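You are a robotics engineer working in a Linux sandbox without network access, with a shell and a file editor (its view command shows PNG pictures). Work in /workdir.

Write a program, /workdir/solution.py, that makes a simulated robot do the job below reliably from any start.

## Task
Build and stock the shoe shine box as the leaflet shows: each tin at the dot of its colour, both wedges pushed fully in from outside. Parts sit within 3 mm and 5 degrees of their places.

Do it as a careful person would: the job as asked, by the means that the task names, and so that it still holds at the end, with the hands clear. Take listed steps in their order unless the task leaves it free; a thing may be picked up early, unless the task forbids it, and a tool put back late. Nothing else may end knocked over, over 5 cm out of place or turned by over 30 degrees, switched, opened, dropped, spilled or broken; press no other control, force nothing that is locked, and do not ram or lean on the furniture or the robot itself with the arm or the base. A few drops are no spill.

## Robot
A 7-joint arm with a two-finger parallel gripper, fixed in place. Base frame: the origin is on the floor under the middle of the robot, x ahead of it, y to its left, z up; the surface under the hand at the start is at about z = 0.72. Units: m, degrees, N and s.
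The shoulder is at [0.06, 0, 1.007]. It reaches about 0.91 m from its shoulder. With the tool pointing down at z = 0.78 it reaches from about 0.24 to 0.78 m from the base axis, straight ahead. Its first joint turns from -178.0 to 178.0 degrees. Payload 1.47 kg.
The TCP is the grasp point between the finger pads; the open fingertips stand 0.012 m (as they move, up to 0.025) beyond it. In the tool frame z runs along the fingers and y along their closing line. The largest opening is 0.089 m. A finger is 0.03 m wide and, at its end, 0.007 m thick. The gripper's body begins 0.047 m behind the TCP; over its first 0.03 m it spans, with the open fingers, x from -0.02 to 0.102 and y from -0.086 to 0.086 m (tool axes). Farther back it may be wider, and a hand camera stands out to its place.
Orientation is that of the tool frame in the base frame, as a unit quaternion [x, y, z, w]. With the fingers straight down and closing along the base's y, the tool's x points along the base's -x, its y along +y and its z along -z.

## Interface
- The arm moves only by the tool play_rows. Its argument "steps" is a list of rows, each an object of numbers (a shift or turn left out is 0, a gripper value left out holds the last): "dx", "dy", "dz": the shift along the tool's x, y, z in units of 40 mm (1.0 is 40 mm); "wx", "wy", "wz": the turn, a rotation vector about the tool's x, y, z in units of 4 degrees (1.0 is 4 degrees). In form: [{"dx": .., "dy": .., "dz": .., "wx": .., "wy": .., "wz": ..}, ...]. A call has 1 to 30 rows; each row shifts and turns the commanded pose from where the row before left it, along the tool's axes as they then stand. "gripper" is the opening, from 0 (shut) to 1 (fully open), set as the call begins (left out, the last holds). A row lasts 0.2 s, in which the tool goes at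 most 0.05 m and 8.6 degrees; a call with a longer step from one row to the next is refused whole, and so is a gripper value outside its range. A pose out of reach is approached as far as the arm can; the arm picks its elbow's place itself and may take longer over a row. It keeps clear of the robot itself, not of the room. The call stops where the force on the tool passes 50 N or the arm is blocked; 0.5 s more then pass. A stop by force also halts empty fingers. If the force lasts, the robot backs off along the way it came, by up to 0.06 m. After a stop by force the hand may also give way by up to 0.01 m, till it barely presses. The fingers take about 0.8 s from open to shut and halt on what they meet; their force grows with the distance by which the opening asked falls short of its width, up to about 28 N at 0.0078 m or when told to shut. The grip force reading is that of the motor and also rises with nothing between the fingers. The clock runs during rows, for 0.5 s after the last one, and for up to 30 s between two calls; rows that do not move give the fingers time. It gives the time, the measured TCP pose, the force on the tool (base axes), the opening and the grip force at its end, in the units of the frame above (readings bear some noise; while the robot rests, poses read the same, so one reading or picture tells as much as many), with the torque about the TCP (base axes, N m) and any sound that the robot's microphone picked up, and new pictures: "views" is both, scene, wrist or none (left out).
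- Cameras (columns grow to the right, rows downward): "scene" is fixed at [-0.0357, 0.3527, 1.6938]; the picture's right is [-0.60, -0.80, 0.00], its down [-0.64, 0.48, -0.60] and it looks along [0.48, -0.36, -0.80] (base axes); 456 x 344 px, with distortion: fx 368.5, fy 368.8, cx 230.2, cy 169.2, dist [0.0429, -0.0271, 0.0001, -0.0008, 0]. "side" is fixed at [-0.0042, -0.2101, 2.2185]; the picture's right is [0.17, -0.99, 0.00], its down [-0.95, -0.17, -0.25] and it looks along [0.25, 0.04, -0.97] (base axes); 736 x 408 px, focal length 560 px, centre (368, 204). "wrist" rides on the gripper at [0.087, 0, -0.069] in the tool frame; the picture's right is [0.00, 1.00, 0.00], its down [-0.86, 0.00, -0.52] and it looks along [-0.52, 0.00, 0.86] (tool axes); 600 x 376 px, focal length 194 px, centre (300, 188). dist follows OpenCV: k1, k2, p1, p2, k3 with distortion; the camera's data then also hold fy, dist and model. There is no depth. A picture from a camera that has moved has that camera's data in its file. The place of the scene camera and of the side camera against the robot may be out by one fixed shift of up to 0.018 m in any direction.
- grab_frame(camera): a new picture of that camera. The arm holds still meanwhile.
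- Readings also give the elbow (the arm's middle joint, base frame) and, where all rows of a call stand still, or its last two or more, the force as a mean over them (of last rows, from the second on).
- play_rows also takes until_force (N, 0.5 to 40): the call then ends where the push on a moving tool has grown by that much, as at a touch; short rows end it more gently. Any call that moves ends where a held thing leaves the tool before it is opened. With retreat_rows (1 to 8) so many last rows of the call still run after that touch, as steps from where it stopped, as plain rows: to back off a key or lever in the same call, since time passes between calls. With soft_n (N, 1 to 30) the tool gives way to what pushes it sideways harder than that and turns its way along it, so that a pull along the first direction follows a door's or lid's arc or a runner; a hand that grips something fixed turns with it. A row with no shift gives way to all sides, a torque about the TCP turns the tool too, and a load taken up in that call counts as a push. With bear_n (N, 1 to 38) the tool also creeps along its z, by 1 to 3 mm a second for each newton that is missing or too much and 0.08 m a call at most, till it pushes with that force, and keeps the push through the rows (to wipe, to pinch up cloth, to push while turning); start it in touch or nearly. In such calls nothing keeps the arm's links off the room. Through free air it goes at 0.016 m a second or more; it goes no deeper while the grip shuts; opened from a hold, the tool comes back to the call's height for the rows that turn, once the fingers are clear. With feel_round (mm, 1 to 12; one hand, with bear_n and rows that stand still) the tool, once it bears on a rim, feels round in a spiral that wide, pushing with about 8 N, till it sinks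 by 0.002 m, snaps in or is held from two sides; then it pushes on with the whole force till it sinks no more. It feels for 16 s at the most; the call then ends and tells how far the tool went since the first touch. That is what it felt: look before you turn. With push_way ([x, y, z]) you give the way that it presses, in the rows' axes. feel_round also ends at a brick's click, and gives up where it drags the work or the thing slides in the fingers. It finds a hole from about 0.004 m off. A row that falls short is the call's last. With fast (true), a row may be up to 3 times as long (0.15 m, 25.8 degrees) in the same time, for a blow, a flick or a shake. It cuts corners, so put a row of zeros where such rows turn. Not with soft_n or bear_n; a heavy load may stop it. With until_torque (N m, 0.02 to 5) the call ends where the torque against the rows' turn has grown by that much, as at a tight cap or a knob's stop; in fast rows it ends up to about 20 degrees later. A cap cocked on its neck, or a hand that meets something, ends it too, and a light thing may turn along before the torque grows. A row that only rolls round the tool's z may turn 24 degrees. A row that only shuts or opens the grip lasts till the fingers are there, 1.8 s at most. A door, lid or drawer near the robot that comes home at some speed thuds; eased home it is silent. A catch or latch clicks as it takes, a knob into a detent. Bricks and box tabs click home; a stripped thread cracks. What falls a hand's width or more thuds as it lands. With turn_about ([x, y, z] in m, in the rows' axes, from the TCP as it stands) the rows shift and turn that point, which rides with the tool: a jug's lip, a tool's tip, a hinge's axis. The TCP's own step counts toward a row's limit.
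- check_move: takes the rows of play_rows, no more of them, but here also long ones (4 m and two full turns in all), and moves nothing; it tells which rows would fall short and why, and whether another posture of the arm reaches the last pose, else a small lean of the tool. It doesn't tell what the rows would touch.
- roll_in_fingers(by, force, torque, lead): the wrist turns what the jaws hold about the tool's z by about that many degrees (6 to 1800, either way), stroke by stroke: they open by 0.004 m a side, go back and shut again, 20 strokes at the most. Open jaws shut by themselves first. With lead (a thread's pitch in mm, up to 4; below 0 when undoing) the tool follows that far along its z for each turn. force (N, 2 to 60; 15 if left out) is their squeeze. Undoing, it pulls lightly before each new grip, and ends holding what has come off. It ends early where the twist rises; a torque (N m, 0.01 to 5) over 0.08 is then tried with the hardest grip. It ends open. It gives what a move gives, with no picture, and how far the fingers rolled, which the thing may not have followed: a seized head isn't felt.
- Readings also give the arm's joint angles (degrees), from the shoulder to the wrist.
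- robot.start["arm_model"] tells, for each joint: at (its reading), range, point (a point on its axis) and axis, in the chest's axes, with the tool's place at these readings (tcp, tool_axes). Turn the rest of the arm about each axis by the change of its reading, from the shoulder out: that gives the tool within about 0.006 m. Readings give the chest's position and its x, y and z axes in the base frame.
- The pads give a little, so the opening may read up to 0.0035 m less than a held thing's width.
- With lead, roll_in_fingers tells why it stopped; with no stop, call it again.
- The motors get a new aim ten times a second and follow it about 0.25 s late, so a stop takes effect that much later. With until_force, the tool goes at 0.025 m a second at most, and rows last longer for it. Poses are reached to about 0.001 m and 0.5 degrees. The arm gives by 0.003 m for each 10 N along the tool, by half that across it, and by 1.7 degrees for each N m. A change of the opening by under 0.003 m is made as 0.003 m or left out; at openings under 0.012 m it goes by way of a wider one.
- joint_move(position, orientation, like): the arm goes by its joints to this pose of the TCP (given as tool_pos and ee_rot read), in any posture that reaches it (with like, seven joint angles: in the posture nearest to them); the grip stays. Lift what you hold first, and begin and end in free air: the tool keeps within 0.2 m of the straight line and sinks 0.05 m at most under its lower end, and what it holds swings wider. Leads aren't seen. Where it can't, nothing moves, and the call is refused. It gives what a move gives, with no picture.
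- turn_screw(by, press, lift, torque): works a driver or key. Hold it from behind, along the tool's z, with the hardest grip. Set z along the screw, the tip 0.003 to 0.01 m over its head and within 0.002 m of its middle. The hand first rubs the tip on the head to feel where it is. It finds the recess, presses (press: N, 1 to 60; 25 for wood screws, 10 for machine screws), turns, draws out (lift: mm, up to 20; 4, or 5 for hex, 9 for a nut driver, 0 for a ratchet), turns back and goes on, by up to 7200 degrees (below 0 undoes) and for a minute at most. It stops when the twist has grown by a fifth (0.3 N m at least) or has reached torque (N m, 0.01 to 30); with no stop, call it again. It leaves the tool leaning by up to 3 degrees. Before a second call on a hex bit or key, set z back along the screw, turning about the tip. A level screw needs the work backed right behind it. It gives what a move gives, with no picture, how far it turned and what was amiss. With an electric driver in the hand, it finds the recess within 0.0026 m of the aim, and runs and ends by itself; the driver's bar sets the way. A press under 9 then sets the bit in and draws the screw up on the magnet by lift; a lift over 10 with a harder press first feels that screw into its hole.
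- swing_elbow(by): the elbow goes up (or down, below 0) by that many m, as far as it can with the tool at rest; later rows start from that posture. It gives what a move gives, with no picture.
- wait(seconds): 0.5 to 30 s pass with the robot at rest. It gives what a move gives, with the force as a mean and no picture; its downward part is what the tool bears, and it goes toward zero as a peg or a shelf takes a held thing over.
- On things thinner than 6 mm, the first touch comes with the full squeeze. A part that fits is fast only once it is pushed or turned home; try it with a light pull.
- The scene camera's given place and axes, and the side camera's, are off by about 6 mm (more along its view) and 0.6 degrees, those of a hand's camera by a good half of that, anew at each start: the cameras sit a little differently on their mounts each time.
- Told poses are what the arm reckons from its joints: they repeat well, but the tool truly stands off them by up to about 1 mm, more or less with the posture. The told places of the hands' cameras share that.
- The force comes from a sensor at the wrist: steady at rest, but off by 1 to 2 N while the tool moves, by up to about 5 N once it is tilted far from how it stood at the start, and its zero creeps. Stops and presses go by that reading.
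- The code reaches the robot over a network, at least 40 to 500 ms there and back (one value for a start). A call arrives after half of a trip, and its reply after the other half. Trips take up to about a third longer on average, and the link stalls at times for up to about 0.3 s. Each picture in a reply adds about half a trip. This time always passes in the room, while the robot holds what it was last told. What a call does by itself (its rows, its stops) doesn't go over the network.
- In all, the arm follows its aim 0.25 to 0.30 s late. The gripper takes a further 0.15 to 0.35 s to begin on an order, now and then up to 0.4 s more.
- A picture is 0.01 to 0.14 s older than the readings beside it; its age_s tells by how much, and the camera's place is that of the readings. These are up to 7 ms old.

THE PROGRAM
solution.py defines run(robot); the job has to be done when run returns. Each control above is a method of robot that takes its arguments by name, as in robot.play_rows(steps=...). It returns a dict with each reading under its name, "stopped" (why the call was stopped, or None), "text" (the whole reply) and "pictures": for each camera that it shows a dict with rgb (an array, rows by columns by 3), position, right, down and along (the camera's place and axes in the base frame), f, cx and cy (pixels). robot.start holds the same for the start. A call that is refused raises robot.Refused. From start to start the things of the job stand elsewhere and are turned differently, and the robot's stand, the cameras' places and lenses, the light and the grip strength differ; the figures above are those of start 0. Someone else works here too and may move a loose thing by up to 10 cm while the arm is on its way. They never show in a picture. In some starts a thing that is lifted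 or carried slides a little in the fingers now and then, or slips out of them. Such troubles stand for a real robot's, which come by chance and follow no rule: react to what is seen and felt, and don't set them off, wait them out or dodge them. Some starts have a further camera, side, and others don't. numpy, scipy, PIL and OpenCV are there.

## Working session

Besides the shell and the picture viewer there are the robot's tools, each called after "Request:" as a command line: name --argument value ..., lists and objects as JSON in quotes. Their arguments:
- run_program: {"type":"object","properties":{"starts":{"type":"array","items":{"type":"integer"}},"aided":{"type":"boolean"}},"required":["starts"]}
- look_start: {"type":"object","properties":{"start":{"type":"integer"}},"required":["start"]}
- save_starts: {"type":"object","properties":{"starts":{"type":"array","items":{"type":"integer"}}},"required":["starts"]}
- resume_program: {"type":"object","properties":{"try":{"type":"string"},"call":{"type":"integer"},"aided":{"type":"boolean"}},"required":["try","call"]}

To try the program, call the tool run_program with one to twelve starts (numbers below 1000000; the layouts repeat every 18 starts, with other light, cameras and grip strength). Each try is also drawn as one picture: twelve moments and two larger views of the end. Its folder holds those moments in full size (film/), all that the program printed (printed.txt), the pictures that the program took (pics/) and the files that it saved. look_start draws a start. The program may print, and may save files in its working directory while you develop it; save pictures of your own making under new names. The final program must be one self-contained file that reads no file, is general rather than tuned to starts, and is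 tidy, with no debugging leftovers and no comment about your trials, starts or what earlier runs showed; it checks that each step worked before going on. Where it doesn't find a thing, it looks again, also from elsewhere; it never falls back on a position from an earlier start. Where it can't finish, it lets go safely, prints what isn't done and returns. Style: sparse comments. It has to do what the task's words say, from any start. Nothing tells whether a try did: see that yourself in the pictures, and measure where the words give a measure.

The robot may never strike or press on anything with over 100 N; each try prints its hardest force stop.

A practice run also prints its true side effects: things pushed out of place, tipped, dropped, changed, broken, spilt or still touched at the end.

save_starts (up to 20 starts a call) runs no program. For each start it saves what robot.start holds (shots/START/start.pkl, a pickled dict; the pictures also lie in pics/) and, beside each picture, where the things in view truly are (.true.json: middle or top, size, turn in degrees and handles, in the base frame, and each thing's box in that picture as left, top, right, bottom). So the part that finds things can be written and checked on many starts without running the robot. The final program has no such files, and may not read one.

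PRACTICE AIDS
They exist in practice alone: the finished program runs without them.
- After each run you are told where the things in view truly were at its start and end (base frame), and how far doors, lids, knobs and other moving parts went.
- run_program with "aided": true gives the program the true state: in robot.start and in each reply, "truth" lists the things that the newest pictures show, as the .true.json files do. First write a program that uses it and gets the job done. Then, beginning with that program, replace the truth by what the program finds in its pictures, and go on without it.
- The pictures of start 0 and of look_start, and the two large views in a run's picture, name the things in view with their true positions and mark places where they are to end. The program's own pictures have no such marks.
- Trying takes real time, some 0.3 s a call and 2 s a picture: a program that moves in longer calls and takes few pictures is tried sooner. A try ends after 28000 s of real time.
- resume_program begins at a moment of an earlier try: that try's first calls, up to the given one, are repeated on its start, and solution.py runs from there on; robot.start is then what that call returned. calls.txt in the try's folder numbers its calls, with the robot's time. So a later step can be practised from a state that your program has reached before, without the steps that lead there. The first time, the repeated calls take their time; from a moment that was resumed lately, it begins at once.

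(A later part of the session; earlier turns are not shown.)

```bash
cd /workdir && cat src/a_geom.py src/b_shapes.py
```

```text
"""Builds and stocks the shoe shine box. Shapes are given in mm, everything else in m and degrees."""
import itertools
from collections import Counter, namedtuple
from functools import cached_property, lru_cache

import cv2
import numpy as np
from scipy import ndimage
from scipy.sparse.csgraph import dijkstra
from scipy.spatial import ConvexHull, KDTree
from scipy.spatial.transform import Rotation

import time  #D
np.set_printoptions(precision=2, suppress=True, linewidth=200)  #D
def log(*a, **k): print(*a, flush=True, file=open('log.txt', 'a'), **k)  #D
def show(T): return '(%s)' % ' '.join('%.1f' % v for v in np.r_[T[:3, 3] * 1e3, np.degrees(rotvec(T))])  #D
import pickle  #D
def dump(job, tag, part, T, view): pickle.dump((tag, part.name, T, view.told, job.opening, View.mount, View.pine, [(b.name, b.T) for b in job.standing(part)]), open('dump.pkl', 'ab'))  #D
RESUME = None  #D
class Counted:  #D
    def __init__(s, r): s.r, s.n, s.start, s.Refused = r, 0, r.start, r.Refused  #D
    def __getattr__(s, k):  #D
        s.n += 1  #D
        return getattr(s.r, k)  #D
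def keep(job):  #D
    n = job.robot.n + (RESUME['n'] if RESUME else 0); L = lambda T: None if T is None else np.asarray(T).tolist()  #D
    st = dict(n=n, mount=L(View.mount), pine=L(View.pine), frame=L(job.frame), aim=L(job.aim), parts=[(L(p.T), p.seated) for p in job.parts], dots=job.dots,  #D
              cradles=[([p.kind.cradle for p in job.parts].index(c.shape), L(c.T)) for c in job.cradles[1:]], seats=[job.parts.index(s.part) if s.part else None for t in job.steps for s in t])  #D
    open('states.txt', 'a').write(repr(st) + '\n'); log('state', n, job.reply['time_s'])  #D
def restore(job, parts):  #D
    job.parts = [job.plate] + parts; View.mount, View.pine = np.array(RESUME['mount']), np.float32(RESUME['pine']); job.settle(np.array(RESUME['parts'][0][0])); job.aim = np.array(RESUME['aim'])  #D
    for p, (T, s) in zip(job.parts, RESUME['parts']): p.T, p.seated = T and np.array(T), s  #D
    job.cradles = [Body('cradle', BAR_RESTS, job.frame)] + [Body('cradle', job.parts[i].kind.cradle, np.array(T)) for i, T in RESUME['cradles']]  #D
    return RESUME['dots']  #D
MM = 1e-3
X, Y, Z = np.eye(3)
FILLET = [(1, 0), (0.87, 0.5), (0.5, 0.87), (0, 1)]


# ---------------------------------------------------------------- poses and shapes

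def pose(position=(0, 0, 0), axes=np.eye(3)):
    T = np.eye(4)
    T[:3, :3], T[:3, 3] = axes, position
    return T


def shift(x=0, y=0, z=0):
    return pose((x, y, z))


def turn(axis, degrees):
    return pose(axes=cv2.Rodrigues(np.radians(degrees) * np.asarray(axis, float))[0])


def twist(v):
    return pose(v[:3], cv2.Rodrigues(np.array(v[3:6], float))[0])


def inv(T):
    return pose(-T[:3, :3].T @ T[:3, 3], T[:3, :3].T)


def apply(T, points):
    return np.asarray(points) @ T[:3, :3].T + T[:3, 3]


def unit(v):
    return v / (np.linalg.norm(v, axis=-1, keepdims=True) + 1e-12)


def angle(a, b):
    return np.degrees(np.arccos(np.clip(unit(a) @ unit(b), -1, 1)))


def rotvec(T):
    return Rotation.from_matrix(T[:3, :3]).as_rotvec()


def apart(A, B, point):
    """How far two poses differ: the distance at a point of theirs, and the angle."""
    return np.linalg.norm(apply(A, point) - apply(B, point)), np.degrees(np.linalg.norm(rotvec(inv(A) @ B)))


def heading(v):
    return np.degrees(np.arctan2(v[1], v[0]))


def box(xs, ys, zs):
    return np.array(list(itertools.product(xs, ys, zs)), float)


def upright(outline, thickness):
    return np.array([(x, y, z) for x, z in outline for y in (-thickness / 2, thickness / 2)], float)


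def slab(outline, zs):
    return np.array([(x, y, z) for x, y in outline for z in zs], float)


def ring(radius, x=0, y=0, n=32):
    a = np.arange(n) * 2 * np.pi / n
    return np.c_[x + radius * np.cos(a), y + radius * np.sin(a)]


def lathe(profile, x=0, y=0, n=32):
    return np.vstack([slab(ring(r, x, y, n), [z]) for r, z in profile])


def rounded(length, width, radius):
    corner = ring(radius, n=16)[:5] + (length / 2 - radius, width / 2 - radius)
    return np.vstack([corner * s for s in itertools.product((1, -1), repeat=2)])


def pillow(length, width, radius, bottom, top, fillet):
    insets = fillet * (1 - np.array(FILLET))
    return np.vstack([slab(rounded(length - 2 * a, width - 2 * a, radius - a), (bottom + b, top - b)) for a, b in insets])


def mirrored(*pieces):
    return [p * (s, 1, 1) for p in pieces for s in (1, -1)]


def spread(a, b, spacing, least=1):
    n = max(least, int(round(np.linalg.norm(b - a) / spacing)))
    return a + (b - a) * ((np.arange(n) + 0.5) / n)[:, None]


class Shape:
    """A union of convex pieces, with sample points on its edges and on its skin."""

    def __init__(self, pieces, colours=None, marks=(), spacing=3.0, grain=6.0, blurred=()):
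        self.pieces, self.grain = [np.asarray(p, float) * MM for p in pieces], grain * MM
        hulls = [ConvexHull(p) for p in self.pieces]
        self.planes = [np.unique(h.equations.round(6), axis=0) for h in hulls]
        self.corners = np.vstack([p[h.vertices] for p, h in zip(self.pieces, hulls)])
        self.bounds = np.array([self.corners.min(0), self.corners.max(0)])
        self.centre = self.bounds.mean(0)
        self.radius = np.linalg.norm(self.corners - self.centre, axis=1).max()
        colours = colours or [""] * len(hulls)
        edges = [self.creases(h, spacing * MM)[:0 if i in blurred else None] for i, h in enumerate(hulls)]
        for outline in marks:
            outline = np.asarray(outline, float) * MM
            facing = unit(np.cross(outline[1] - outline[0], outline[2] - outline[1]))
            edges.append([np.r_[p, unit(b - a), facing, facing, 1]
                          for a, b in zip(outline, np.roll(outline, 1, 0)) for p in spread(a, b, spacing * MM)])
        self.edge_colour = np.repeat(colours + colours[:1] * len(marks), [len(e) for e in edges])
        edges = np.vstack(edges)
        self.edge, self.tangent, self.side_a, self.side_b = np.split(edges[:, :12], 4, axis=1)
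        self.sharp = edges[:, 12] > 0
        skin = [self.faces(h) for h in hulls]
        self.skin, self.normal = np.split(np.vstack(skin), 2, axis=1)
        self.colour = np.repeat(colours, [len(s) for s in skin])
        self.probes = np.vstack([self.corners, self.skin, self.edge[self.sharp][::2]])

    def distance(self, points):
        return np.min([(points @ p[:, :3].T + p[:, 3]).max(1) for p in self.planes], axis=0)

    def rim(self, eye):
        """Which edge points lie on the outline, as seen from the eye."""
        rays = eye - self.edge
        return ((rays * self.side_a).sum(1) > 0) != ((rays * self.side_b).sum(1) > 0)

    def creases(self, hull, spacing):
        rows = []
        for i, (face, neighbours) in enumerate(zip(hull.simplices, hull.neighbors)):
            for k, j in enumerate(neighbours):
                na, nb = hull.equations[[i, j], :3]
                if j > i and na @ nb < 0.9999:
                    a, b = hull.points[np.delete(face, k)]
                    inward = unit(na * (na @ nb) - nb), unit(nb * (na @ nb) - na)
                    rows += [np.r_[p, unit(b - a), na, nb, na @ nb < 0.8, inward[0], inward[1]]
                             for p in spread(a, b, spacing)]
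        rows = np.array(rows)
        exposed = [self.distance(rows[:, :3] + 3e-4 * rows[:, t:t + 3] + 1e-4 * rows[:, n:n + 3]) > 0
                   for t, n in ((13, 6), (16, 9))]
        return rows[exposed[0] & exposed[1], :13]

    def faces(self, hull):
        corners = hull.points[hull.simplices]
        area = np.linalg.norm(np.cross(corners[:, 1] - corners[:, 0], corners[:, 2] - corners[:, 0]), axis=1) / 2
        k = np.arange(max(6, int(area.sum() / self.grain ** 2))) + 0.5
        face = np.searchsorted(np.cumsum(area), k / len(k) * area.sum())
        a, b = np.sqrt(k * 0.7549 % 1)[:, None], (k * 0.5698 % 1)[:, None]
        points = corners[face, 0] * (1 - a) + corners[face, 1] * a * (1 - b) + corners[face, 2] * a * b
        normals = hull.equations[face, :3]
        return np.c_[points, normals][self.distance(points + 1e-4 * normals) > 0]

    def hides(self, eye, points, slack):
        """Which points lie behind this shape, grown by slack, as seen from the eye."""
        rays = points - eye
        length = np.linalg.norm(rays, axis=1)
        near = np.linalg.norm(np.cross(rays, self.centre - eye), axis=1) < (self.radius + abs(slack)) * length
        hidden = np.zeros(len(points), bool)
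        if near.any():
            for planes in self.planes:
                rate = rays[near] @ planes[:, :3].T
                reach = (slack - planes[:, 3] - planes[:, :3] @ eye) / np.where(rate == 0, 1e-12, rate)
                enter = np.where(rate < 0, reach, 0).max(1)
                leave = np.where(rate >= 0, reach, np.inf).min(1)
                hidden[near] |= (enter < leave) & (enter < 1 - (1.5 * MM + max(slack, 0)) / length[near])
        return hidden


class Body:
    def __init__(self, name, shape, T=None):
        self.name, self.shape, self.T = name, shape, T

    @property
    def centre(self):
        return apply(self.T, self.shape.centre)

    @property
    def bottom(self):
        return apply(self.T, self.shape.corners)[:, 2].min()

    def hides(self, eye, points, slack):
        back = inv(self.T)
        return self.shape.hides(apply(back, eye), apply(back, points), slack)

    def gap(self, other, limit):
        """The distance to another body, up to the limit; below zero where they overlap."""
        if np.linalg.norm(self.centre - other.centre) < self.shape.radius + other.shape.radius + limit:
            for a, b in ((self, other), (other, self)):
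                local = apply(inv(a.T) @ b.T, b.shape.probes)
                low, high = a.shape.bounds
                local = local[((local > low - abs(limit)) & (local < high + abs(limit))).all(1)]
                if len(local):
                    limit = min(limit, a.shape.distance(local).min())
        return limit


# ---------------------------------------------------------------- the kit

TIN_SLOTS = [(33, y) for y in (104, 67, 30, -7)]
POCKETS = {"black": (-34, 72), "beige": (-34, -36)}
BOTTLE_HOLES = [(36, -55), (36, -102)]
DAUBER_HOLE = (-30, -109)
SPAN, DEPTH, DOT_X = 138, 14, 1
TABLE_HEIGHT = 0.72


def frame_of(x, y, length, width):
    return [(x + i * length / 2, y + j * width / 2) for i, j in ((1, 1), (-1, 1), (-1, -1), (1, -1))]


CUTOUTS = ([frame_of(x, y, 49.7, 19.4) for x, y in TIN_SLOTS]
           + [frame_of(x, y, 33.6, 97.5) for x, y in POCKETS.values()]
           + [frame_of(0, y, 80.7, 12.6) for y in (SPAN, -SPAN)]
           + [ring(15.5, x, y, 24) for x, y in BOTTLE_HOLES] + [ring(5.4, *DAUBER_HOLE, 12)])
HOLES = MM * np.array([(np.min(c, 0) - 3, np.max(c, 0) + 3) for c in CUTOUTS])
PLATE = Shape([box((-86, 86), (-156, 156), (-22, 0))], ["pine"], [slab(c, [0]) for c in CUTOUTS], 5, 12)
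TIN = lathe([(25.8 + 2 * i, s * (7 + 2 * j)) for s in (1, -1) for i, j in FILLET], n=40)[:, [0, 2, 1]]
LABEL = [slab(ring(r, n=24), [-9])[:, [0, 2, 1]] for r in (20.9, 23)]
TINS = {c: Shape([TIN], [c], LABEL, 4, 5) for c in ("black", "brown", "red", "blue")}
DAUBER = Shape([lathe([(5, 0), (5, 69)], n=16), lathe([(9, 69), (11, 71), (11, 82.5)], n=24),
                lathe([(10, 82.5), (11, 96)], n=16)], ["pine", "pine", "black"], grain=4, blurred=[2])
BOTTLE = Shape([lathe([(14, 0), (15, 1), (15, 56), (13, 59), (7, 62.5)]), lathe([(8.9, 62.5), (8.9, 78)])],
               ["white", "green"], grain=5)
BRUSHES = {c: Shape([pillow(97.6, 33, 7, 19, 35, 3), box((-46, 46), (-13.5, 13.5), (0, 19))], [c, ""], blurred=[1])
           for c in ("black", "beige", "red")}
PANEL = Shape([box((-40, 40), (-5.9, 5.9), (0, 14)), box((-84, 84), (-6, 6), (14, 48)),
               box((-67.6, 67.6), (-6, 6), (48, 70)), *mirrored(box((76.4, 84), (-6, 6), (48, 70))),
               upright([(-50, 70), (50, 70), (26, 118), (-26, 118)], 12), box((-15, 15), (-6, 6), (118, 129.6)),
               *mirrored(box((5.6, 15), (-6, 6), (129.6, 141))),
               upright([(-15, 141), (15, 141), (15, 151), (12, 155), (-12, 155), (-15, 151)], 12)],
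              ["pine"] * 10, spacing=4, grain=8)
SLAT = Shape([upright([(-158, 12), (158, 12), (158, 34), (154, 38), (-154, 38), (-158, 34)], 8),
              box((-131.5, 131.5), (-4, 4), (0, 12)), *mirrored(box((144.5, 158), (-4, 4), (0, 12)))],
             ["walnut"] * 4, spacing=4, grain=8)
BAR = Shape([box((-131.4, 131.4), (-25, 25), (0, 12)),
             *mirrored(box((131.4, 144.6), (15.4, 25), (0, 12)), box((131.4, 144.6), (-25, -15.4), (0, 12)),
                       slab([(144.6, s * 25) for s in (1, -1)] + [p for p in rounded(330, 50, 6) if p[0] > 0], (0, 12)),
                       lathe([(4, 12), (4, 19.5), (2.7, 22)], x=40, n=12))], ["pine"] * 9,
            [slab(ring(4, x, n=16), [12]) for x in (40, -40)], spacing=4, grain=9, blurred=(7, 8))
WEDGE = Shape([box((-20.7, -7.3), (-6.7, 6.7), (0, 19.7)),
               np.vstack([box([-7.3], (-5, 5), (0, 8.9)), box([15], (-5, 5), (0, 8.3)), box([21], (-3, 3), (0, 5))])],
              ["walnut"] * 2, spacing=2, grain=3)
HEEL = [(-70, 8), (-67.3, 16), (-60, 21.8), (-20, 21.8)]
SOLE = [(-20, 21.8), (25, 27.8), (55, 22.5), (67.5, 10), (70, 3)]
FOOTREST = Shape([slab([(x, s * y) for x, y in half for s in (1, -1)], (0, 19.5)) for half in (HEEL, SOLE)]
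                 + [box((-30.5, -23), (-19.5, 19.5), (19.5, 25.5))], ["walnut", "walnut", "black"],
                 [slab(frame_of(x, 0, 4.2, 36), [20]) for x in np.arange(8) * 9 - 6.2])
BOWL = Shape([lathe([(46, 0), (56, 8), (62.5, 22), (68.5, 48), (68.5, 51)])], ["blue"], [slab(ring(64), [51])], 6, 10)
BOWL.edge_colour[(BOWL.side_a != BOWL.side_b).any(1)] = ""


def block(xs, ys, zs):
    return Shape([box(xs, ys, zs)], spacing=1000, grain=1000)


# These are placed from the middle of the plate's top.
MAT = block((-178, 182), (-455, 455), (-31, -22))
TABLE = block((-600, 900), (-1000, 1000), (-200, -31))
LEAFLETS = Shape([upright([(235, -31), (380, 255), (600, 255), (600, -31)], 1400)], spacing=1000, grain=1000)
ANYWHERE = block((-1000, 1000), (-1000, 1000), (0, 170))
UNSEEN = block((-250, 300), (-750, 600), (-31, 140))
STRAYS = block((-250, 300), (-750, 600), (-31, 55))
CORNER_STOPS = Shape(mirrored(*(box((55, 95), ys, (-34, -14)) for ys in ((125, 165), (-165, -125)))), spacing=8, grain=12)
BAR_RESTS = Shape([box((119, 175), (y - 5, y + 5), (-34, -14)) for y in (90, -90)], spacing=10)
FOREARM = Shape([lathe([(45, -260), (68, -60), (68, 20), (45, 50)], n=10)], spacing=25, grain=25)
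COLUMN = Shape([lathe([(85, 700), (85, 1100)], 60, n=12), box((-150, 190), (-130, 130), (600, 755))], spacing=40, grain=50)


def finger_reach(opening):
    return np.sqrt(0.055 ** 2 - (opening / 2 - 0.009) ** 2) - 0.030


def hand_shape(opening):
    return hand_at(int(round(opening / MM)))


@lru_cache(None)
def hand_at(opening):
    h, tip = opening / 2, finger_reach(opening * MM) / MM
    lean = np.arcsin((h - 9) / 55) + 0.33
    knuckle = np.vstack([ring(7, 35 + 51 * np.sin(lean), 51 * np.cos(lean) - 91, 8), [(h + 16, tip - 42), (46, -93), (h + 8, tip - 60)]])
    finger = [box((-15.5, 15.5), (h, h + 6.5), (tip - 38, tip)), box((-11, 11), (h + 3, h + 13), (tip - 42, tip - 11)),
              np.vstack([box((-16, 16), (h + 1, h + 18), [tip - 41]), box((-14, 14), (h + 4, h + 24), [tip - 62])]),
              slab(knuckle, (-8, 8))[:, [2, 0, 1]]]
    housing = [np.vstack([box((-20, 24), (-50, 50), [-47]), box((-36, 36), (-50, 50), [-135])]),
               box((-56, -25), (-17, 17), (-119, -81)), lathe([(53, -150), (53, -172), (45, -290)], n=10)]
    camera = [upright([(71, -77), (94, -62), (109, -85), (86, -100)], 44), np.vstack([box([30], (-8, 8), (-128, -115)), box([80], (-8, 8), (-100, -85))])]
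    shape = Shape([f * (1, s, 1) for f in finger for s in (1, -1)] + housing + camera, spacing=6, grain=12)
    shape.planes = shape.planes[:-2]
    return shape


class Kind:
    """What parts of one sort have in common.

    rests: the ways it can lie, as (turn, yaw after which it looks the same, height of its support, odds).
    steady: the rests in which it may be put down. pinches: (point, closing axis, width, cost), in mm.
    spins: the turns that leave it the same. cradle: the holder that it comes in.
    perches: poses on the half-built box in which it may be put down, in the plate's frame.
    """

    def __init__(self, shape, rests, steady=(), pinches=(), spins=(0,), spin_axis=Z, cradle=None, perches=()):
        self.shape, self.pinches, self.cradle, self.perches = shape, pinches, cradle, perches
        self.rests = [(self.resting(turned, lift * MM), period, odds) for turned, period, lift, odds in rests]
        self.steady = [self.rests[i] for i in steady]
        self.spin_axis, self.spins = spin_axis, np.array([turn(spin_axis, a) for a in spins])

    def resting(self, turned, lift):
        centre = apply(turned, self.shape.centre)
        return shift(-centre[0], -centre[1], lift - apply(turned, self.shape.corners)[:, 2].min()) @ turned

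    def odds(self, T):
        """The odds of the rest that has that side up; none if there is no such rest."""
        ups = self.spins[:, :3, :3] @ T[2, :3]
        return max((odds for rest, _, odds in self.rests if (ups @ rest[2, :3]).max() > 0.965), default=0)

    def tipped(self, rest, T):
        """A pose from which the part topples into the rest, on the way to it from T."""
        up = max(self.spins[:, :3, :3] @ T[2, :3], key=lambda up: up @ rest[2, :3])
        return self.resting(rest @ turn(unit(np.cross(up, rest[2, :3])), min(22, angle(up, rest[2, :3]))), 0)

    @cached_property
    def leans(self):
        """The ways in which it can lie on or against other things, told like the rests."""
        corners, kept = self.shape.corners - self.shape.centre, []
        turns = [turn(Y, pitch) @ turn(X, roll) for pitch in range(-90, 91, 3) for roll in range(0, 360, 6)]
        ups = np.array([T[2, :3] for T in turns])
        depths = (corners @ -ups.T).max(0)
        near = np.any([(ups @ rest[2, :3] > 0.7) & (depths < apply(rest, self.shape.centre)[2] + 0.045) for rest, *_ in self.rests], axis=0)
        for i in sorted(np.flatnonzero(near), key=lambda i: depths[i]):
            heights = corners @ (self.spins[:, :3, :3] @ ups[i]).T
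            if all(np.abs(heights.T - corners @ ups[k]).max(1).min() > min(0.014, self.shape.radius / 3) for k in kept):
                kept.append(i)
        return [(self.resting(turns[i], lift * MM), 360, 1) for i in kept for lift in (4, 16, 30, 44)]

    @cached_property
    def grips(self):
        """Tool poses in the part's frame, with their widths and costs."""
        grips = []
        for point, axis, width, extra in self.pinches:
            swings = [180] if axis is self.spin_axis and len(self.spins) > 2 else range(0, 360, 15)
            for y, swing, depth, aside in itertools.product((axis, -axis), swings, (14, 9, 5, 1.5), (0, 6, -6, 12, -12)):
                z = apply(turn(axis, swing), np.roll(axis, 1))
                x = np.cross(y, z)
                tip = (point + depth * z + aside * x) * MM
                cost = extra + ((14 - depth) / 9) ** 2 + (aside / 12) ** 2
                grips.append((pose(tip - finger_reach(width * MM) * z, np.c_[x, y, z]), width * MM, cost))
        return tuple(map(np.array, zip(*grips)))

    def clears(self, tool, width):
        """Whether the hand can come up to that pose and touch the part with its pads alone."""
        part = Body("part", self.shape, AS_IS)
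        return all(Body("hand", hand_shape(width + wider), tool @ shift(z=-back)).gap(part, need) >= need
                   for wider, back, need in ((2 * MM, 0, 0.2 * MM), (PLAY, 0, 2 * MM), (PLAY, 0.015, 2 * MM), (PLAY, 0.03, 2 * MM)))

    @lru_cache(None)
    def admits(self, grip):
        return self.clears(self.grips[0][grip], self.grips[1][grip])


AS_IS, ROUND, ALL_ROUND = np.eye(4), 1, range(0, 360, 15)
PLAY, LET_GO = 0.007, 0.005
TIN_KINDS = {c: Kind(shape, [(AS_IS, 360, 0, 1), (turn(X, -90), ROUND, 0, 0.9), (turn(X, 90), ROUND, 0, 0.9)], (1, 2, 0),
                     [((0, 0, 14), Y, 18, 0), ((0, 0, 0), X, 56, 3)], ALL_ROUND, Y, block((-28, 28), (-16, 16), (-40, -19)))
             for c, shape in TINS.items()}
BRUSH_KINDS = {c: Kind(shape, [(AS_IS, 180, 0, 1), (turn(X, 86), 360, 0, 0.9), (turn(Y, 90), 360, 0, 0.8),
                               (turn(X, 180), 180, 0, 0.85)], (0, 2, 1),
                       [((0, 0, 27), Y, 33, 0), ((25, 0, 27), Y, 33, 0.3), ((20, 0, 17.5), Z, 35, 0.6),
                        ((38, 0, 17.5), Z, 35, 2)], (0, 180))
               for c, shape in BRUSHES.items()}
DAUBER_KIND = Kind(DAUBER, [(AS_IS, ROUND, 0, 1), (turn(Y, 85), 360, 0, 0.9)], (1,), [((0, 0, 78), Y, 22, 0)], ALL_ROUND,
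                   cradle=Shape([lathe([(11, -10), (11, 14)], n=8)], spacing=10))
BOTTLE_KIND = Kind(BOTTLE, [(AS_IS, ROUND, 0, 1), (turn(Y, 90), 360, 0, 1), (turn(Y, 58), 360, 0, 0.9)], (0, 1),
                   [((0, 0, 47), Y, 30, 0), ((0, 0, 34), Y, 30, 0.3)], ALL_ROUND)
PANEL_KIND = Kind(PANEL, [(AS_IS, 180, 0, 1), (turn(X, 90), 360, 0, 0.9)], (0, 1),
                  [((0, 0, 143), Y, 12, 0), ((0, 0, 140), X, 30, 2)], (0, 180), cradle=block((-48, 48), (-14, 14), (-10, 11)))
SLAT_KIND = Kind(SLAT, [(AS_IS, 180, 0, 1), (turn(X, 90), 360, 0, 0.9)], (0,),
                 [((x, 0, 30), Y, 8, x / 200) for x in (0, 56)]
                 + [((x, y, 19), Z, 38, x / 25) for x in (0, 40) for y in (2.4, -2.4)], (0, 180),
                 cradle=Shape(mirrored(box((85, 105), (-12, 12), (-10, 12))), spacing=10),
                 perches=[pose(MM * np.array((x, 8, z - DEPTH))) @ turn(Y, tip) @ turn(Z, yaw) for yaw in (90, -90)
                          for x, z, tip in ((59, 70, 0), (-59, 70, 0), (-53, 74, -90))])
BAR_KIND = Kind(BAR, [(AS_IS, 180, 8, 1), (AS_IS, 180, 0, 1), (turn(Y, 4), 360, 0, 1)], (1,), [((0, 0, 7), Y, 50, 0)], (0, 180))
WEDGE_KIND = Kind(WEDGE, [(AS_IS, 360, 0, 1), (turn(X, 90), 360, 0, 0.95), (turn(X, -90), 360, 0, 0.95),
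                          (turn(Y, -90), 360, 0, 0.85), (turn(Y, 153), 360, 0, 0.9)], (0, 1, 2, 3),
                  [((-14, 0, 12), Y, 14, 0), ((-14, 0, 9.85), Z, 20, 0.3), ((-14, 0, 18.5), X, 14, 1)]
                  + [((-14, y, 13.6), X, 14, 1) for y in (6.9, -6.9)])
FOOTREST_KIND = Kind(FOOTREST, [(AS_IS, 360, 0, 1), (turn(Y, -76), 360, 0, 0.5), (turn(Y, 184), 360, 0, 0.8),
                                (turn(X, 90), 360, 0, 0.8), (turn(X, -90), 360, 0, 0.8)], (0, 1),
                     [((-36, 0, 12), Y, 49, 0), ((25, 0, 10), Y, 55, 3), ((25, 0, 10), Z, 20, 3)])
BOWL_KIND = Kind(BOWL, [(AS_IS, ROUND, 0, 1)])


class Part(Body):
    """T is None while its place is not known. misses are the places where it was reached for in vain."""

    def __init__(self, name, kind):
        super().__init__(name, kind.shape)
        self.kind, self.seated, self.last_place, self.merit, self.misses = kind, False, None, 0, []

    @property
    def upright(self):
        return angle(self.T[:3, 2], Z) < 20

    def lose(self):
        self.last_place, self.T = self.centre, None

    def misses_at(self, T):
        return sum(np.linalg.norm(apply(T, self.shape.centre) - place) < 0.012 for place in self.misses)

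    def miss(self):
        self.misses.append(self.centre)
        self.lose()
```

```bash
cd /workdir && cat src/c_see.py src/d_arm.py
```

```text
# ---------------------------------------------------------------- seeing

CAMERA = pose((0.0865, 0, -0.0701), np.array([(0, 1, 0), (-0.8558, 0, -0.5173), (-0.5173, 0, 0.8558)]).T)


class View:
    """A picture from the hand's camera. The mount's error is shared by all views."""
    mount = np.eye(4)
    pine = np.array([0.68, 0.41, 0.16], np.float32)

    def __init__(self, picture, opening):
        self.told = pose(picture["position"], unit(np.array([picture[k] for k in ("right", "down", "along")])).T)
        self.f, self.middle = picture["f"], np.array([picture["cx"], picture["cy"]]) - 0.5
        self.rgb = np.asarray(picture["rgb"])
        self.linear = (self.rgb.astype(np.float32) / 255) ** 2.2
        self.hand = Body("hand", hand_shape(opening), self.told @ inv(CAMERA))

    @property
    def T(self):
        return self.told @ View.mount

    @property
    def eye(self):
        return self.T[:3, 3]

    def project(self, points, T=None):
        local = apply(inv(self.T if T is None else T), points)
        return self.middle + self.f * local[..., :2] / np.maximum(local[..., 2:], 1e-3)

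    def sample(self, image, pixels):
        pixels = np.asarray(pixels, np.float32)
        return cv2.remap(image, pixels[..., 0], pixels[..., 1], cv2.INTER_LINEAR, borderMode=cv2.BORDER_REPLICATE)

    def shows(self, points, others=(), hand_slack=2 * MM):
        pixels = self.project(points)
        shown = ((pixels > 3) & (pixels < np.array(self.rgb.shape[1::-1]) - 4)).all(1)
        for body, slack in [(self.hand, hand_slack)] + [(b, 0.5 * MM) for b in others]:
            if shown.any():
                shown[shown] = ~body.hides(self.eye, points[shown], slack)
        return shown

    def colours(self, points):
        return self.sample(self.linear, self.project(points)[None])[0] if len(points) else np.zeros((0, 3))

    def skin(self, shape, T, others):
        """Which of the shape's skin points are in view."""
        eye = apply(inv(T), self.eye)
        index = np.flatnonzero((unit(eye - shape.skin) * shape.normal).sum(1) > 0.3)
        index = index[~shape.hides(eye, shape.skin[index], -0.2 * MM)]
        return index[self.shows(apply(T, shape.skin[index]), others)]

    def outline(self, shape, T, others=()):
        """Which of the shape's edge points are in view, with their pixels and the outward normals there."""
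        eye = apply(inv(T), self.eye)
        rays = unit(eye - shape.edge)
        a, b = (rays * shape.side_a).sum(1), (rays * shape.side_b).sum(1)
        index = np.flatnonzero(shape.rim(eye) | (shape.sharp & (a > 0.15) & (b > 0.15)))
        index = index[~shape.hides(eye, shape.edge[index], -0.2 * MM)]
        index = index[self.shows(apply(T, shape.edge[index]), others)]
        pixels, ahead, outside = (self.project(apply(T, shape.edge[index] + MM * d))
                                  for d in (0, shape.tangent[index], (shape.side_a + shape.side_b)[index]))
        normals = unit(ahead - pixels)[:, ::-1] * (1, -1)
        return index, pixels, normals * np.sign(((outside - pixels) * normals).sum(1, keepdims=True))

    def find_edges(self, pixels, normals, colours, two_sided, reach):
        """For each pixel, the likeliest edge along its normal that has the colour inside, and its weight."""
        steps = np.arange(-reach - 3, reach + 3.1, 0.5)
        line = pixels[:, None] + steps[:, None] * normals[:, None]
        along = (normals[:, ::-1] * (1, -1))[:, None]
        profile = sum(self.sample(self.linear, line + k * along) for k in (-1, 0, 1)) / 3
        alike = np.ones(profile.shape[:2])
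        for colour in set(colours) - {""}:
            alike[colours == colour] = np.minimum(1, 0.15 + 3 * likeness(profile[colours == colour], colour))
        alike = ndimage.maximum_filter1d(alike, 5, axis=1)
        alike = np.maximum(alike[:, :-9], alike[:, 9:] * two_sided[:, None])[:, 1:-1]
        inner, outer, steps = profile[:, 3:-6], profile[:, 6:-3], steps[3:-6] + 0.75
        slope = np.linalg.norm(outer - inner, axis=2)
        contrast = np.linalg.norm((outer - inner) / (outer + inner + 0.012), axis=2)[:, 1:-1]
        peak = (slope[:, 1:-1] >= slope[:, :-2]) & (slope[:, 1:-1] > slope[:, 2:])
        weight = peak * alike * np.clip((contrast - 0.04) / 0.15, 0, 1)
        k, row = (weight * np.minimum(contrast, 0.3) ** 0.5 * np.exp(-(steps[1:-1] / reach) ** 2)).argmax(1), np.arange(len(pixels))
        before, top, after = slope[row, k], slope[row, k + 1], slope[row, k + 2]
        offset = steps[k + 1] + 0.25 * np.clip((after - before) / (2 * top - before - after + 1e-9), -1, 1)
        return pixels + offset[:, None] * normals, weight[row, k]

    def match(self, shape, T, others, reach):
        index, pixels, normals = self.outline(shape, T, others)
        if not len(index):
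            return index, pixels, normals, np.zeros(0)
        flat = (shape.side_a[index] == shape.side_b[index]).all(1)
        pixels, weight = self.find_edges(pixels, normals, shape.edge_colour[index], flat, reach)
        return index, pixels, normals, weight


def fit(shape, T, views, loose, others=(), reaches=(6, 4, 2.5, 2), axes=np.eye(3)):
    """Moves the shape till its edges lie on those of the pictures.

    loose says how far it may be off: mm along, and degrees about, the given axes; six more values free the mount.
    The outline may swell or shrink a little, as blur makes it.
    Returns the pose and the share of its edges that were found, balanced over their directions.
    """
    frame = pose(apply(T, shape.centre), axes)
    local, mount = inv(frame) @ T, View.mount
    scale = np.array(loose) * np.resize([MM] * 3 + [np.radians(1)] * 3, len(loose))
    x, prior = np.zeros(len(loose) + 1), np.eye(len(loose) + 1)

    def placed(x):
        if len(loose) > 6:
            View.mount = mount @ twist((x[:-1] * scale)[6:])
        return frame @ twist(x[:-1] * scale) @ local

    def errors(x):
        T = placed(x)
        return 0.4 * x[-1] * rim + np.concatenate([((view.project(apply(T, shape.edge[index])) - pixels) * normals).sum(1)
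                                                   for view, (index, pixels, normals, _) in zip(views, found)])

    for reach in reaches:
        found = [view.match(shape, placed(x), others, reach) for view in views]
        if sum(len(m[0]) for m in found) < 14:
            return T, 0.0
        rim = np.concatenate([shape.rim(apply(inv(placed(x)), view.eye))[m[0]] for view, m in zip(views, found)])
        weight, error = np.concatenate([m[3] for m in found]), errors(x)
        slopes = np.stack([(errors(x + 1e-3 * e) - error) / 1e-3 for e in prior], axis=1)
        step = 0 * x
        for width in np.geomspace(reach, reach / 5, 6):
            w = weight / (1 + ((error + slopes @ step) / width) ** 2) ** 2 / max(1, width)
            step = -np.linalg.solve(slopes.T @ (w[:, None] * slopes) + prior, slopes.T @ (w * error) + x)
        x = x + step
    good, T = weight * np.exp(-(errors(x) / 0.9) ** 2), placed(x)
    across = np.vstack([unit(np.cross(shape.tangent[m[0]], shape.edge[m[0]] - apply(inv(T), view.eye))) ** 2
                        for view, m in zip(views, found)])
    return T, float(np.prod((good @ across + 3 * good.mean()) / (across.sum(0) + 3)) ** (1 / 3))


# Hues and the span of brightness, as logarithms against the plate's pine.
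TONES = {"pine": (0.05, -0.08, -1.7, 0.8), "beige": (-0.1, 0.25, -1.0, 0.9), "walnut": (0.18, 0.12, -3.6, -1.2),
         "black": (-0.33, 0.65, -5.0, -2.0), "white": (-0.42, 0.65, -1.0, 1.5), "brown": (0.45, -0.1, -2.8, -0.8),
         "red": (1.8, 0.45, -2.8, -0.3), "blue": (-0.95, 1.9, -2.6, 0.0), "green": (-1.9, -0.25, -2.6, -0.3)}


def likeness(linear, colour):
    r, g, b = np.moveaxis(np.log(linear / View.pine + 0.01), -1, 0)
    red, blue, darkest, lightest = TONES[colour]
    r = np.where(linear[..., 0] > 0.94, np.maximum(r, g + red), r)  # overexposed
    level = (r + g + b) / 3
    off = (((r - g - red) / (0.17 + 0.3 * abs(red))) ** 2 + ((b - g - blue) / (0.27 + 0.15 * abs(blue))) ** 2
           + ((level - np.clip(level, darkest, lightest)) / 0.4) ** 2)
    return np.exp(-off / 2)


def colour_at(points, views):
    return np.median(np.vstack([view.colours(points[view.shows(points)]) for view in views]), axis=0)


def pine_colour(T, views):
    """The colour of the plate at T. Its red and green may be overexposed, so the hue is told from the mat beside it."""
    top = colour_at(apply(T, PLATE.skin[PLATE.normal[:, 2] > 0.9]), views)
    hue = colour_at(apply(T, MM * box((-112, -106, -100, 100, 106), range(-110, 111, 8), [-22])), views) * np.float32((1.665, 1, 0.4025))
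    return hue * top[2] / hue[2]


def colour_fit(shape, T, views, others):
    """How well the pictures show the shape's colours where its skin would be."""
    found = {c: [] for c in set(shape.colour) - {""}}
    for view in views:
        index = view.skin(shape, T, others)
        for colour in found:
            found[colour] += list(likeness(view.colours(apply(T, shape.skin[index[shape.colour[index] == colour]])), colour))
    means = [np.mean(f) for f in found.values() if f] or [0]
    return float(np.prod(means) ** (1 / len(means)))


def bristle_fit(shape, T, views, others):
    """How well the pictures show a brush's bristles, which have no colour given, to be rough along it and its back to be smooth."""
    rough, bristly, merit = [], [], 1
    for view in views if "" in shape.colour else ():
        index = view.skin(shape, T, others)
        a, b = (np.log(view.colours(apply(T, shape.skin[index] + d * X)).sum(1) + 0.01) for d in (0.0015, -0.0015))
        rough, bristly = np.r_[rough, np.abs(a - b)], np.r_[bristly, shape.colour[index] == ""]
    for sort in set(bristly):
        wrong = np.interp(np.median(rough[bristly == sort]), (0.08, 0.16) if sort else (0.12, 0.24), (sort, 1 - sort))
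        merit -= np.mean(bristly == sort) * wrong * (1 if sort else 0.7)
    return merit


def best_views(shape, T, views, others):
    """Up to four views that show the shape best, and the sum of the shares of it that they show."""
    centre, points = apply(T, shape.centre), apply(T, shape.skin[::max(1, len(shape.skin) // 40)])
    shares = np.array([view.shows(points, others).mean() for view in views])
    merits = shares / [0.1 + np.linalg.norm(view.eye - centre) for view in views]
    best = [i for i in np.argsort(-merits)[:4] if merits[i] > 0.45 * merits.max()]
    return [views[i] for i in best], shares[best].sum()


class Scan:
    """Views laid onto slices at given heights over the ground. What has that height lines up in all of them."""
    BINS = 12

    def __init__(self, views, frame, xs, ys, ground, pitch=2.5 * MM):
        self.views, self.frame, self.pitch, self.layers = views, frame, pitch, {}
        x, y = np.meshgrid(np.arange(*xs, pitch), np.arange(*ys, pitch), indexing="ij")
        self.grid = np.dstack([x, y, ground(x, y)])
        self.local = [np.float32(np.moveaxis(apply(inv(v.T) @ frame, self.grid), -1, 0)).copy() for v in views]
        self.free = [self.past_hand(v) for v in views]

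    @staticmethod
    def past_hand(view):
        rows, columns = view.rgb.shape[:2]
        pixels = np.dstack(np.meshgrid(np.arange(2, columns, 4), np.arange(2, rows, 4))).reshape(-1, 2)
        points = apply(view.T, 0.3 * np.c_[(pixels - view.middle) / view.f, np.ones(len(pixels))])
        free = view.shows(points, hand_slack=4 * MM).reshape(-1, len(range(2, columns, 4)))
        return cv2.resize(np.float32(free), (columns, rows))

    def make_layer(self, height):
        field, colour, total = 0, 0, 10
        for view, local, free in zip(self.views, self.local, self.free):
            x, y, z = local + np.float32(height * view.T[2, :3, None, None])
            pixels = [float(m) + float(view.f) * p / np.maximum(z, 1e-3) for m, p in zip(view.middle, (x, y))]
            weight = cv2.remap(free, *pixels, cv2.INTER_LINEAR) / (0.03 + x * x + y * y + z * z) ** 3
            tone = np.log(cv2.remap(view.linear, *pixels, cv2.INTER_LINEAR, borderMode=cv2.BORDER_REPLICATE) + 0.012)
            gy, gx = (cv2.Sobel(tone, -1, *d, scale=0.25) for d in ((1, 0), (0, 1)))
            cos, sin = (cv2.transform(p, np.ones((1, 3))) for p in (gy * gy - gx * gx, -2 * gx * gy))
            field = field + np.stack([cos, sin]) * (weight / (cv2.magnitude(cos, sin) + 0.15))
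            colour, total = colour + tone * weight[..., None], total + weight
        layer = {"colour": np.float16(np.maximum(np.exp(colour / total[..., None]) - 0.012, 0)), "": np.full(total.shape, 128, np.uint8)}
        for i, a in enumerate(2 * np.pi * np.arange(self.BINS) / self.BINS):
            edges = np.maximum(field[0] * float(np.cos(a)) + field[1] * float(np.sin(a)), 0) / total
            layer[i] = np.uint8(1 + 254 * cv2.blur(cv2.dilate(edges, np.ones((2, 2))), (2, 2), anchor=(0, 0)))
        return layer

    def map_of(self, height, key):
        """The strength of edges of one direction, or the likeness to a colour, at that height; 255 is full."""
        k = round(height / (1.6 * self.pitch))
        if k not in self.layers:
            self.layers[k] = self.make_layer(k * 1.6 * self.pitch)
        if key not in self.layers[k]:
            self.layers[k][key] = np.uint8(255 * likeness(np.float32(self.layers[k]["colour"]), key))
        return self.layers[k][key]

    def gathered(self, points, maps):
        """For every place, the mean of the maps at the points' offsets from it."""
        total = np.zeros(self.grid.shape[:2], np.uint16)
        rows, columns = total.shape
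        for (i, j), values in zip(np.round(points[:, :2] / self.pitch).astype(int).tolist(), maps):
            if abs(i) < rows and abs(j) < columns:
                total[max(0, -i):rows - max(0, i), max(0, -j):columns - max(0, j)] += \
                    values[max(0, i):rows + min(0, i), max(0, j):columns + min(0, j)]
        return np.float32(total) / (255 * max(1, len(points)))

    def vacant(self, bodies):
        mask = np.full(self.grid.shape[:2], 255, np.uint8)
        for body in bodies:
            cells = (apply(inv(self.frame) @ body.T, body.shape.corners) - self.grid[0, 0])[:, 1::-1] / self.pitch
            cv2.fillConvexPoly(mask, cv2.convexHull(np.int32(np.round(cells))), 224 if body.shape is PLATE else 0)
        return mask

    def candidates(self, shape, rest, period, count, taken=()):
        """The likeliest poses of the shape, lying as rest says and turned about the vertical."""
        eye = apply(inv(rest), (0.001, 0.001, 5))
        a, b = shape.side_a @ unit(eye), shape.side_b @ unit(eye)
        rim = ((a > 0) != (b > 0)) | (shape.sharp & (a > 0.1) & (b > 0.1))
        rim = np.flatnonzero(rim & (np.abs(shape.tangent @ rest[2, :3]) < 0.65) & ~shape.hides(eye, shape.edge, -0.2 * MM))
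        top = (shape.normal @ rest[2, :3] > 0.6) & ~shape.hides(eye, shape.skin, -0.2 * MM)
        top &= (shape.colour != "") | ((shape.colour[top] == "").mean() > 0.7)
        lengthwise = np.abs(shape.tangent[rim] @ rest[0, :3]) > np.abs(shape.tangent[rim] @ rest[1, :3])
        along, across, top = (i[np.linspace(0, len(i) - 1, min(n, len(i))).astype(int)]
                              for i, n in ((rim[lengthwise], 40), (rim[~lengthwise], 40), (np.flatnonzero(top), 16)))
        reach = np.linalg.norm(apply(rest, shape.corners)[:, :2], axis=1).max()
        vacant = self.vacant(taken)
        best, best_yaw = np.zeros((2, *vacant.shape), np.float32)
        for yaw in np.linspace(0, period, int(np.radians(period) * reach / (2.8 * self.pitch)) + 1, endpoint=False):
            T = turn(Z, yaw) @ rest
            skin = apply(T, shape.skin[top])
            score = 0.15 + self.gathered(skin, [self.map_of(p[2], c) for p, c in zip(skin, shape.colour[top])])
            score *= self.gathered(skin, [vacant] * len(skin)) ** 3
            for group in (along, across):
                points = apply(T, shape.edge[group])
                bins = np.round(heading(T[:3, :3] @ shape.tangent[group].T) / 180 * self.BINS).astype(int) % self.BINS
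                score *= np.sqrt(self.gathered(points, [self.map_of(p[2], i) for p, i in zip(points, bins.tolist())]))
            best_yaw[score > best] = yaw
            best = np.maximum(best, score)
        peaks = np.argwhere((best == ndimage.maximum_filter(best, 7)) & (best > 0.1))
        peaks = sorted(map(tuple, peaks), key=lambda p: -best[p])[:count]
        return [(best[p], self.frame @ pose(self.grid[p]) @ turn(Z, best_yaw[p]) @ rest) for p in peaks]


# ---------------------------------------------------------------- the arm

SHOULDER = np.array([0.06, 0, 1.007])
JOINT_POINTS = SHOULDER + MM * np.array([(0, 0, 0), (0, 0, 0), (0, 0, 293), (52.5, 0, 293), (-25, 0, 635.5),
                                         (-25, 0, 635.5), (-101, 0, 732.5)])
STRETCHED = pose(SHOULDER + (-0.101, 0, 0.8823), np.diag([-1, -1, 1]))
JOINT_LIMITS = np.array([(-165, 165), (-100, 105), (-1, 1), (40, 172), (-150, 150), (14, 135), (-165, 165)])
FULL_OPENING = 0.089


class Trouble(Exception):
    """A step did not go as planned."""


def tool_at(joints):
    T = np.eye(4)
    for point, axis, q in zip(JOINT_POINTS, (Z, Y, Z, Y, Z, Y, Z), joints):
        T = T @ pose(point) @ turn(axis, q) @ pose(-point)
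    return T @ STRETCHED


def forearm_at(tool, joints):
    T = tool @ inv(STRETCHED)
    for i, axis in ((6, Z), (5, Y)):
        T = T @ pose(JOINT_POINTS[i]) @ turn(axis, -joints[i]) @ pose(-JOINT_POINTS[i])
    return Body("forearm", FOREARM, T @ pose(JOINT_POINTS[5]))


def postures(tools):
    """Joint angles with the elbow straight up for each tool pose; NaN where there are none."""
    tools = np.reshape(tools, (-1, 4, 4))
    tcp, x, z = tools[:, :3, 3] - SHOULDER, tools[:, :3, 0], tools[:, :3, 2]
    upper, fore = np.hypot(0.0525, 0.293), np.hypot(0.0775, 0.3425)
    upper_lean, fore_lean = np.arctan2(0.0525, 0.293), np.arctan2(-0.0775, 0.3425)
    forearm = unit((tcp - 0.2468 * z) * (1, 1, 0))
    for _ in range(14):
        y6 = unit(np.cross(forearm, z))
        x6 = np.cross(y6, z)
        wrist = tcp + 0.076 * x6 - 0.2468 * z
        out = unit(wrist * (1, 1, 0))
        cosine = ((wrist ** 2).sum(1) - upper ** 2 - fore ** 2) / (2 * upper * fore)
        bend = np.arccos(np.clip(cosine, -1, 1))
        q2 = (np.arctan2((wrist * out).sum(1), wrist[:, 2]) - upper_lean
              - np.arctan2(fore * np.sin(bend), upper + fore * np.cos(bend)))
        q4 = bend + upper_lean - fore_lean
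        before, forearm = forearm, np.sin(q2 + q4)[:, None] * out + np.cos(q2 + q4)[:, None] * Z

    def between(a, b, axis):
        return np.arctan2((np.cross(a, b) * axis).sum(1), (a * b).sum(1))

    joints = np.degrees(np.c_[np.arctan2(out[:, 1], out[:, 0]), q2, 0 * q2, q4, between(np.cross(Z, out), y6, forearm),
                              between(forearm, z, y6), between(-x6, x, z)])
    valid = ((joints > JOINT_LIMITS[:, 0]) & (joints < JOINT_LIMITS[:, 1])).all(1)
    joints[~valid | (np.linalg.norm(before - forearm, axis=1) > 0.003)] = np.nan
    return joints


class Arm:
    """Wraps the robot's controls. aim is the commanded pose, hold the held part's pose in the tool's frame."""

    def __init__(self, robot):
        self.robot = robot
        self.read(robot.start)
        self.aim, self.refused = self.tool, []
        self.held, self.hold, self.width = None, None, None

    def read(self, reply):
        self.tool = pose(reply["tool_pos"], Rotation.from_quat(reply["ee_rot"]).as_matrix())
        self.joints, self.opening = np.array(reply["joint angles"], float), reply["opening"]
        self.force, self.stopped = np.array(reply["force"], float), reply["stopped"]
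        self.reply = reply  #D

    def slide(self, goal, step=0.015, **options):
        """Goes straight to the goal. Returns whether it got there without a stop."""
        start, way, spin = self.aim, goal[:3, 3] - self.aim[:3, 3], rotvec(inv(self.aim) @ goal)
        n = int(max(np.linalg.norm(way) / step, np.degrees(np.linalg.norm(spin)) / 4)) + 1
        rows = []
        for i in range(n):
            axes = (start @ twist(np.r_[0, 0, 0, spin * i / n]))[:3, :3]
            values = np.r_[way @ axes / 0.04, np.degrees(spin) / 4] / n
            rows.append(dict(zip(("dx", "dy", "dz", "wx", "wy", "wz"), values.tolist())))
        for i in range(0, n, 30):
            self.read(self.robot.play_rows(steps=rows[i:i + 30], **options))
            if self.stopped:
                break
        done = min(1, (self.tool - start)[:3, 3] @ way / (way @ way + 1e-9)) if self.stopped else 1
        self.aim = pose(done * way) @ start @ twist(np.r_[0, 0, 0, spin * max(0, done)])
        self.check()
        return not self.stopped

    def recentre(self):
        """After a stop the hand may have given way aside. Back in free air, the aim is set by where it stands."""
        distance, degrees = apart(self.tool, self.aim, np.zeros(3))
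        if distance > 0.001 or degrees > 0.7:
            log('  recentre', show(inv(self.aim) @ self.tool))  #D
            self.aim = self.tool

    def swing(self, joints, halvings=3):
        goal = tool_at(joints)
        try:
            self.read(self.robot.joint_move(position=goal[:3, 3].tolist(), like=joints.tolist(),
                                            orientation=Rotation.from_matrix(goal[:3, :3]).as_quat().tolist()))
        except self.robot.Refused as refusal:
            log('refused', halvings, self.joints, joints, refusal)  #D
            if not halvings:
                self.refused.append(joints)
                raise Trouble(f"a move was refused: {refusal}")
            self.swing((self.joints + joints) / 2, halvings - 1)
            return self.swing(joints, halvings - 1)
        self.aim = self.tool if self.stopped else goal
        self.check()
        if self.stopped:
            raise Trouble(f"a move was {self.stopped}")

    def grip(self, opening):
        self.read(self.robot.play_rows(steps=[{}], gripper=float(np.clip(opening / FULL_OPENING, 0, 1))))

    def look(self):
        return View(self.robot.grab_frame(camera="wrist")["pictures"]["wrist"], self.opening)

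    def check(self):
        if self.held and self.opening < self.width - 0.005:
            self.grip(0)
            self.width = self.opening
            if self.opening < 0.003:
                part, self.held = self.held, None
                part.T = self.tool @ self.hold
                part.lose()
                raise Trouble(f"the {part.name} slipped out of the fingers")
```

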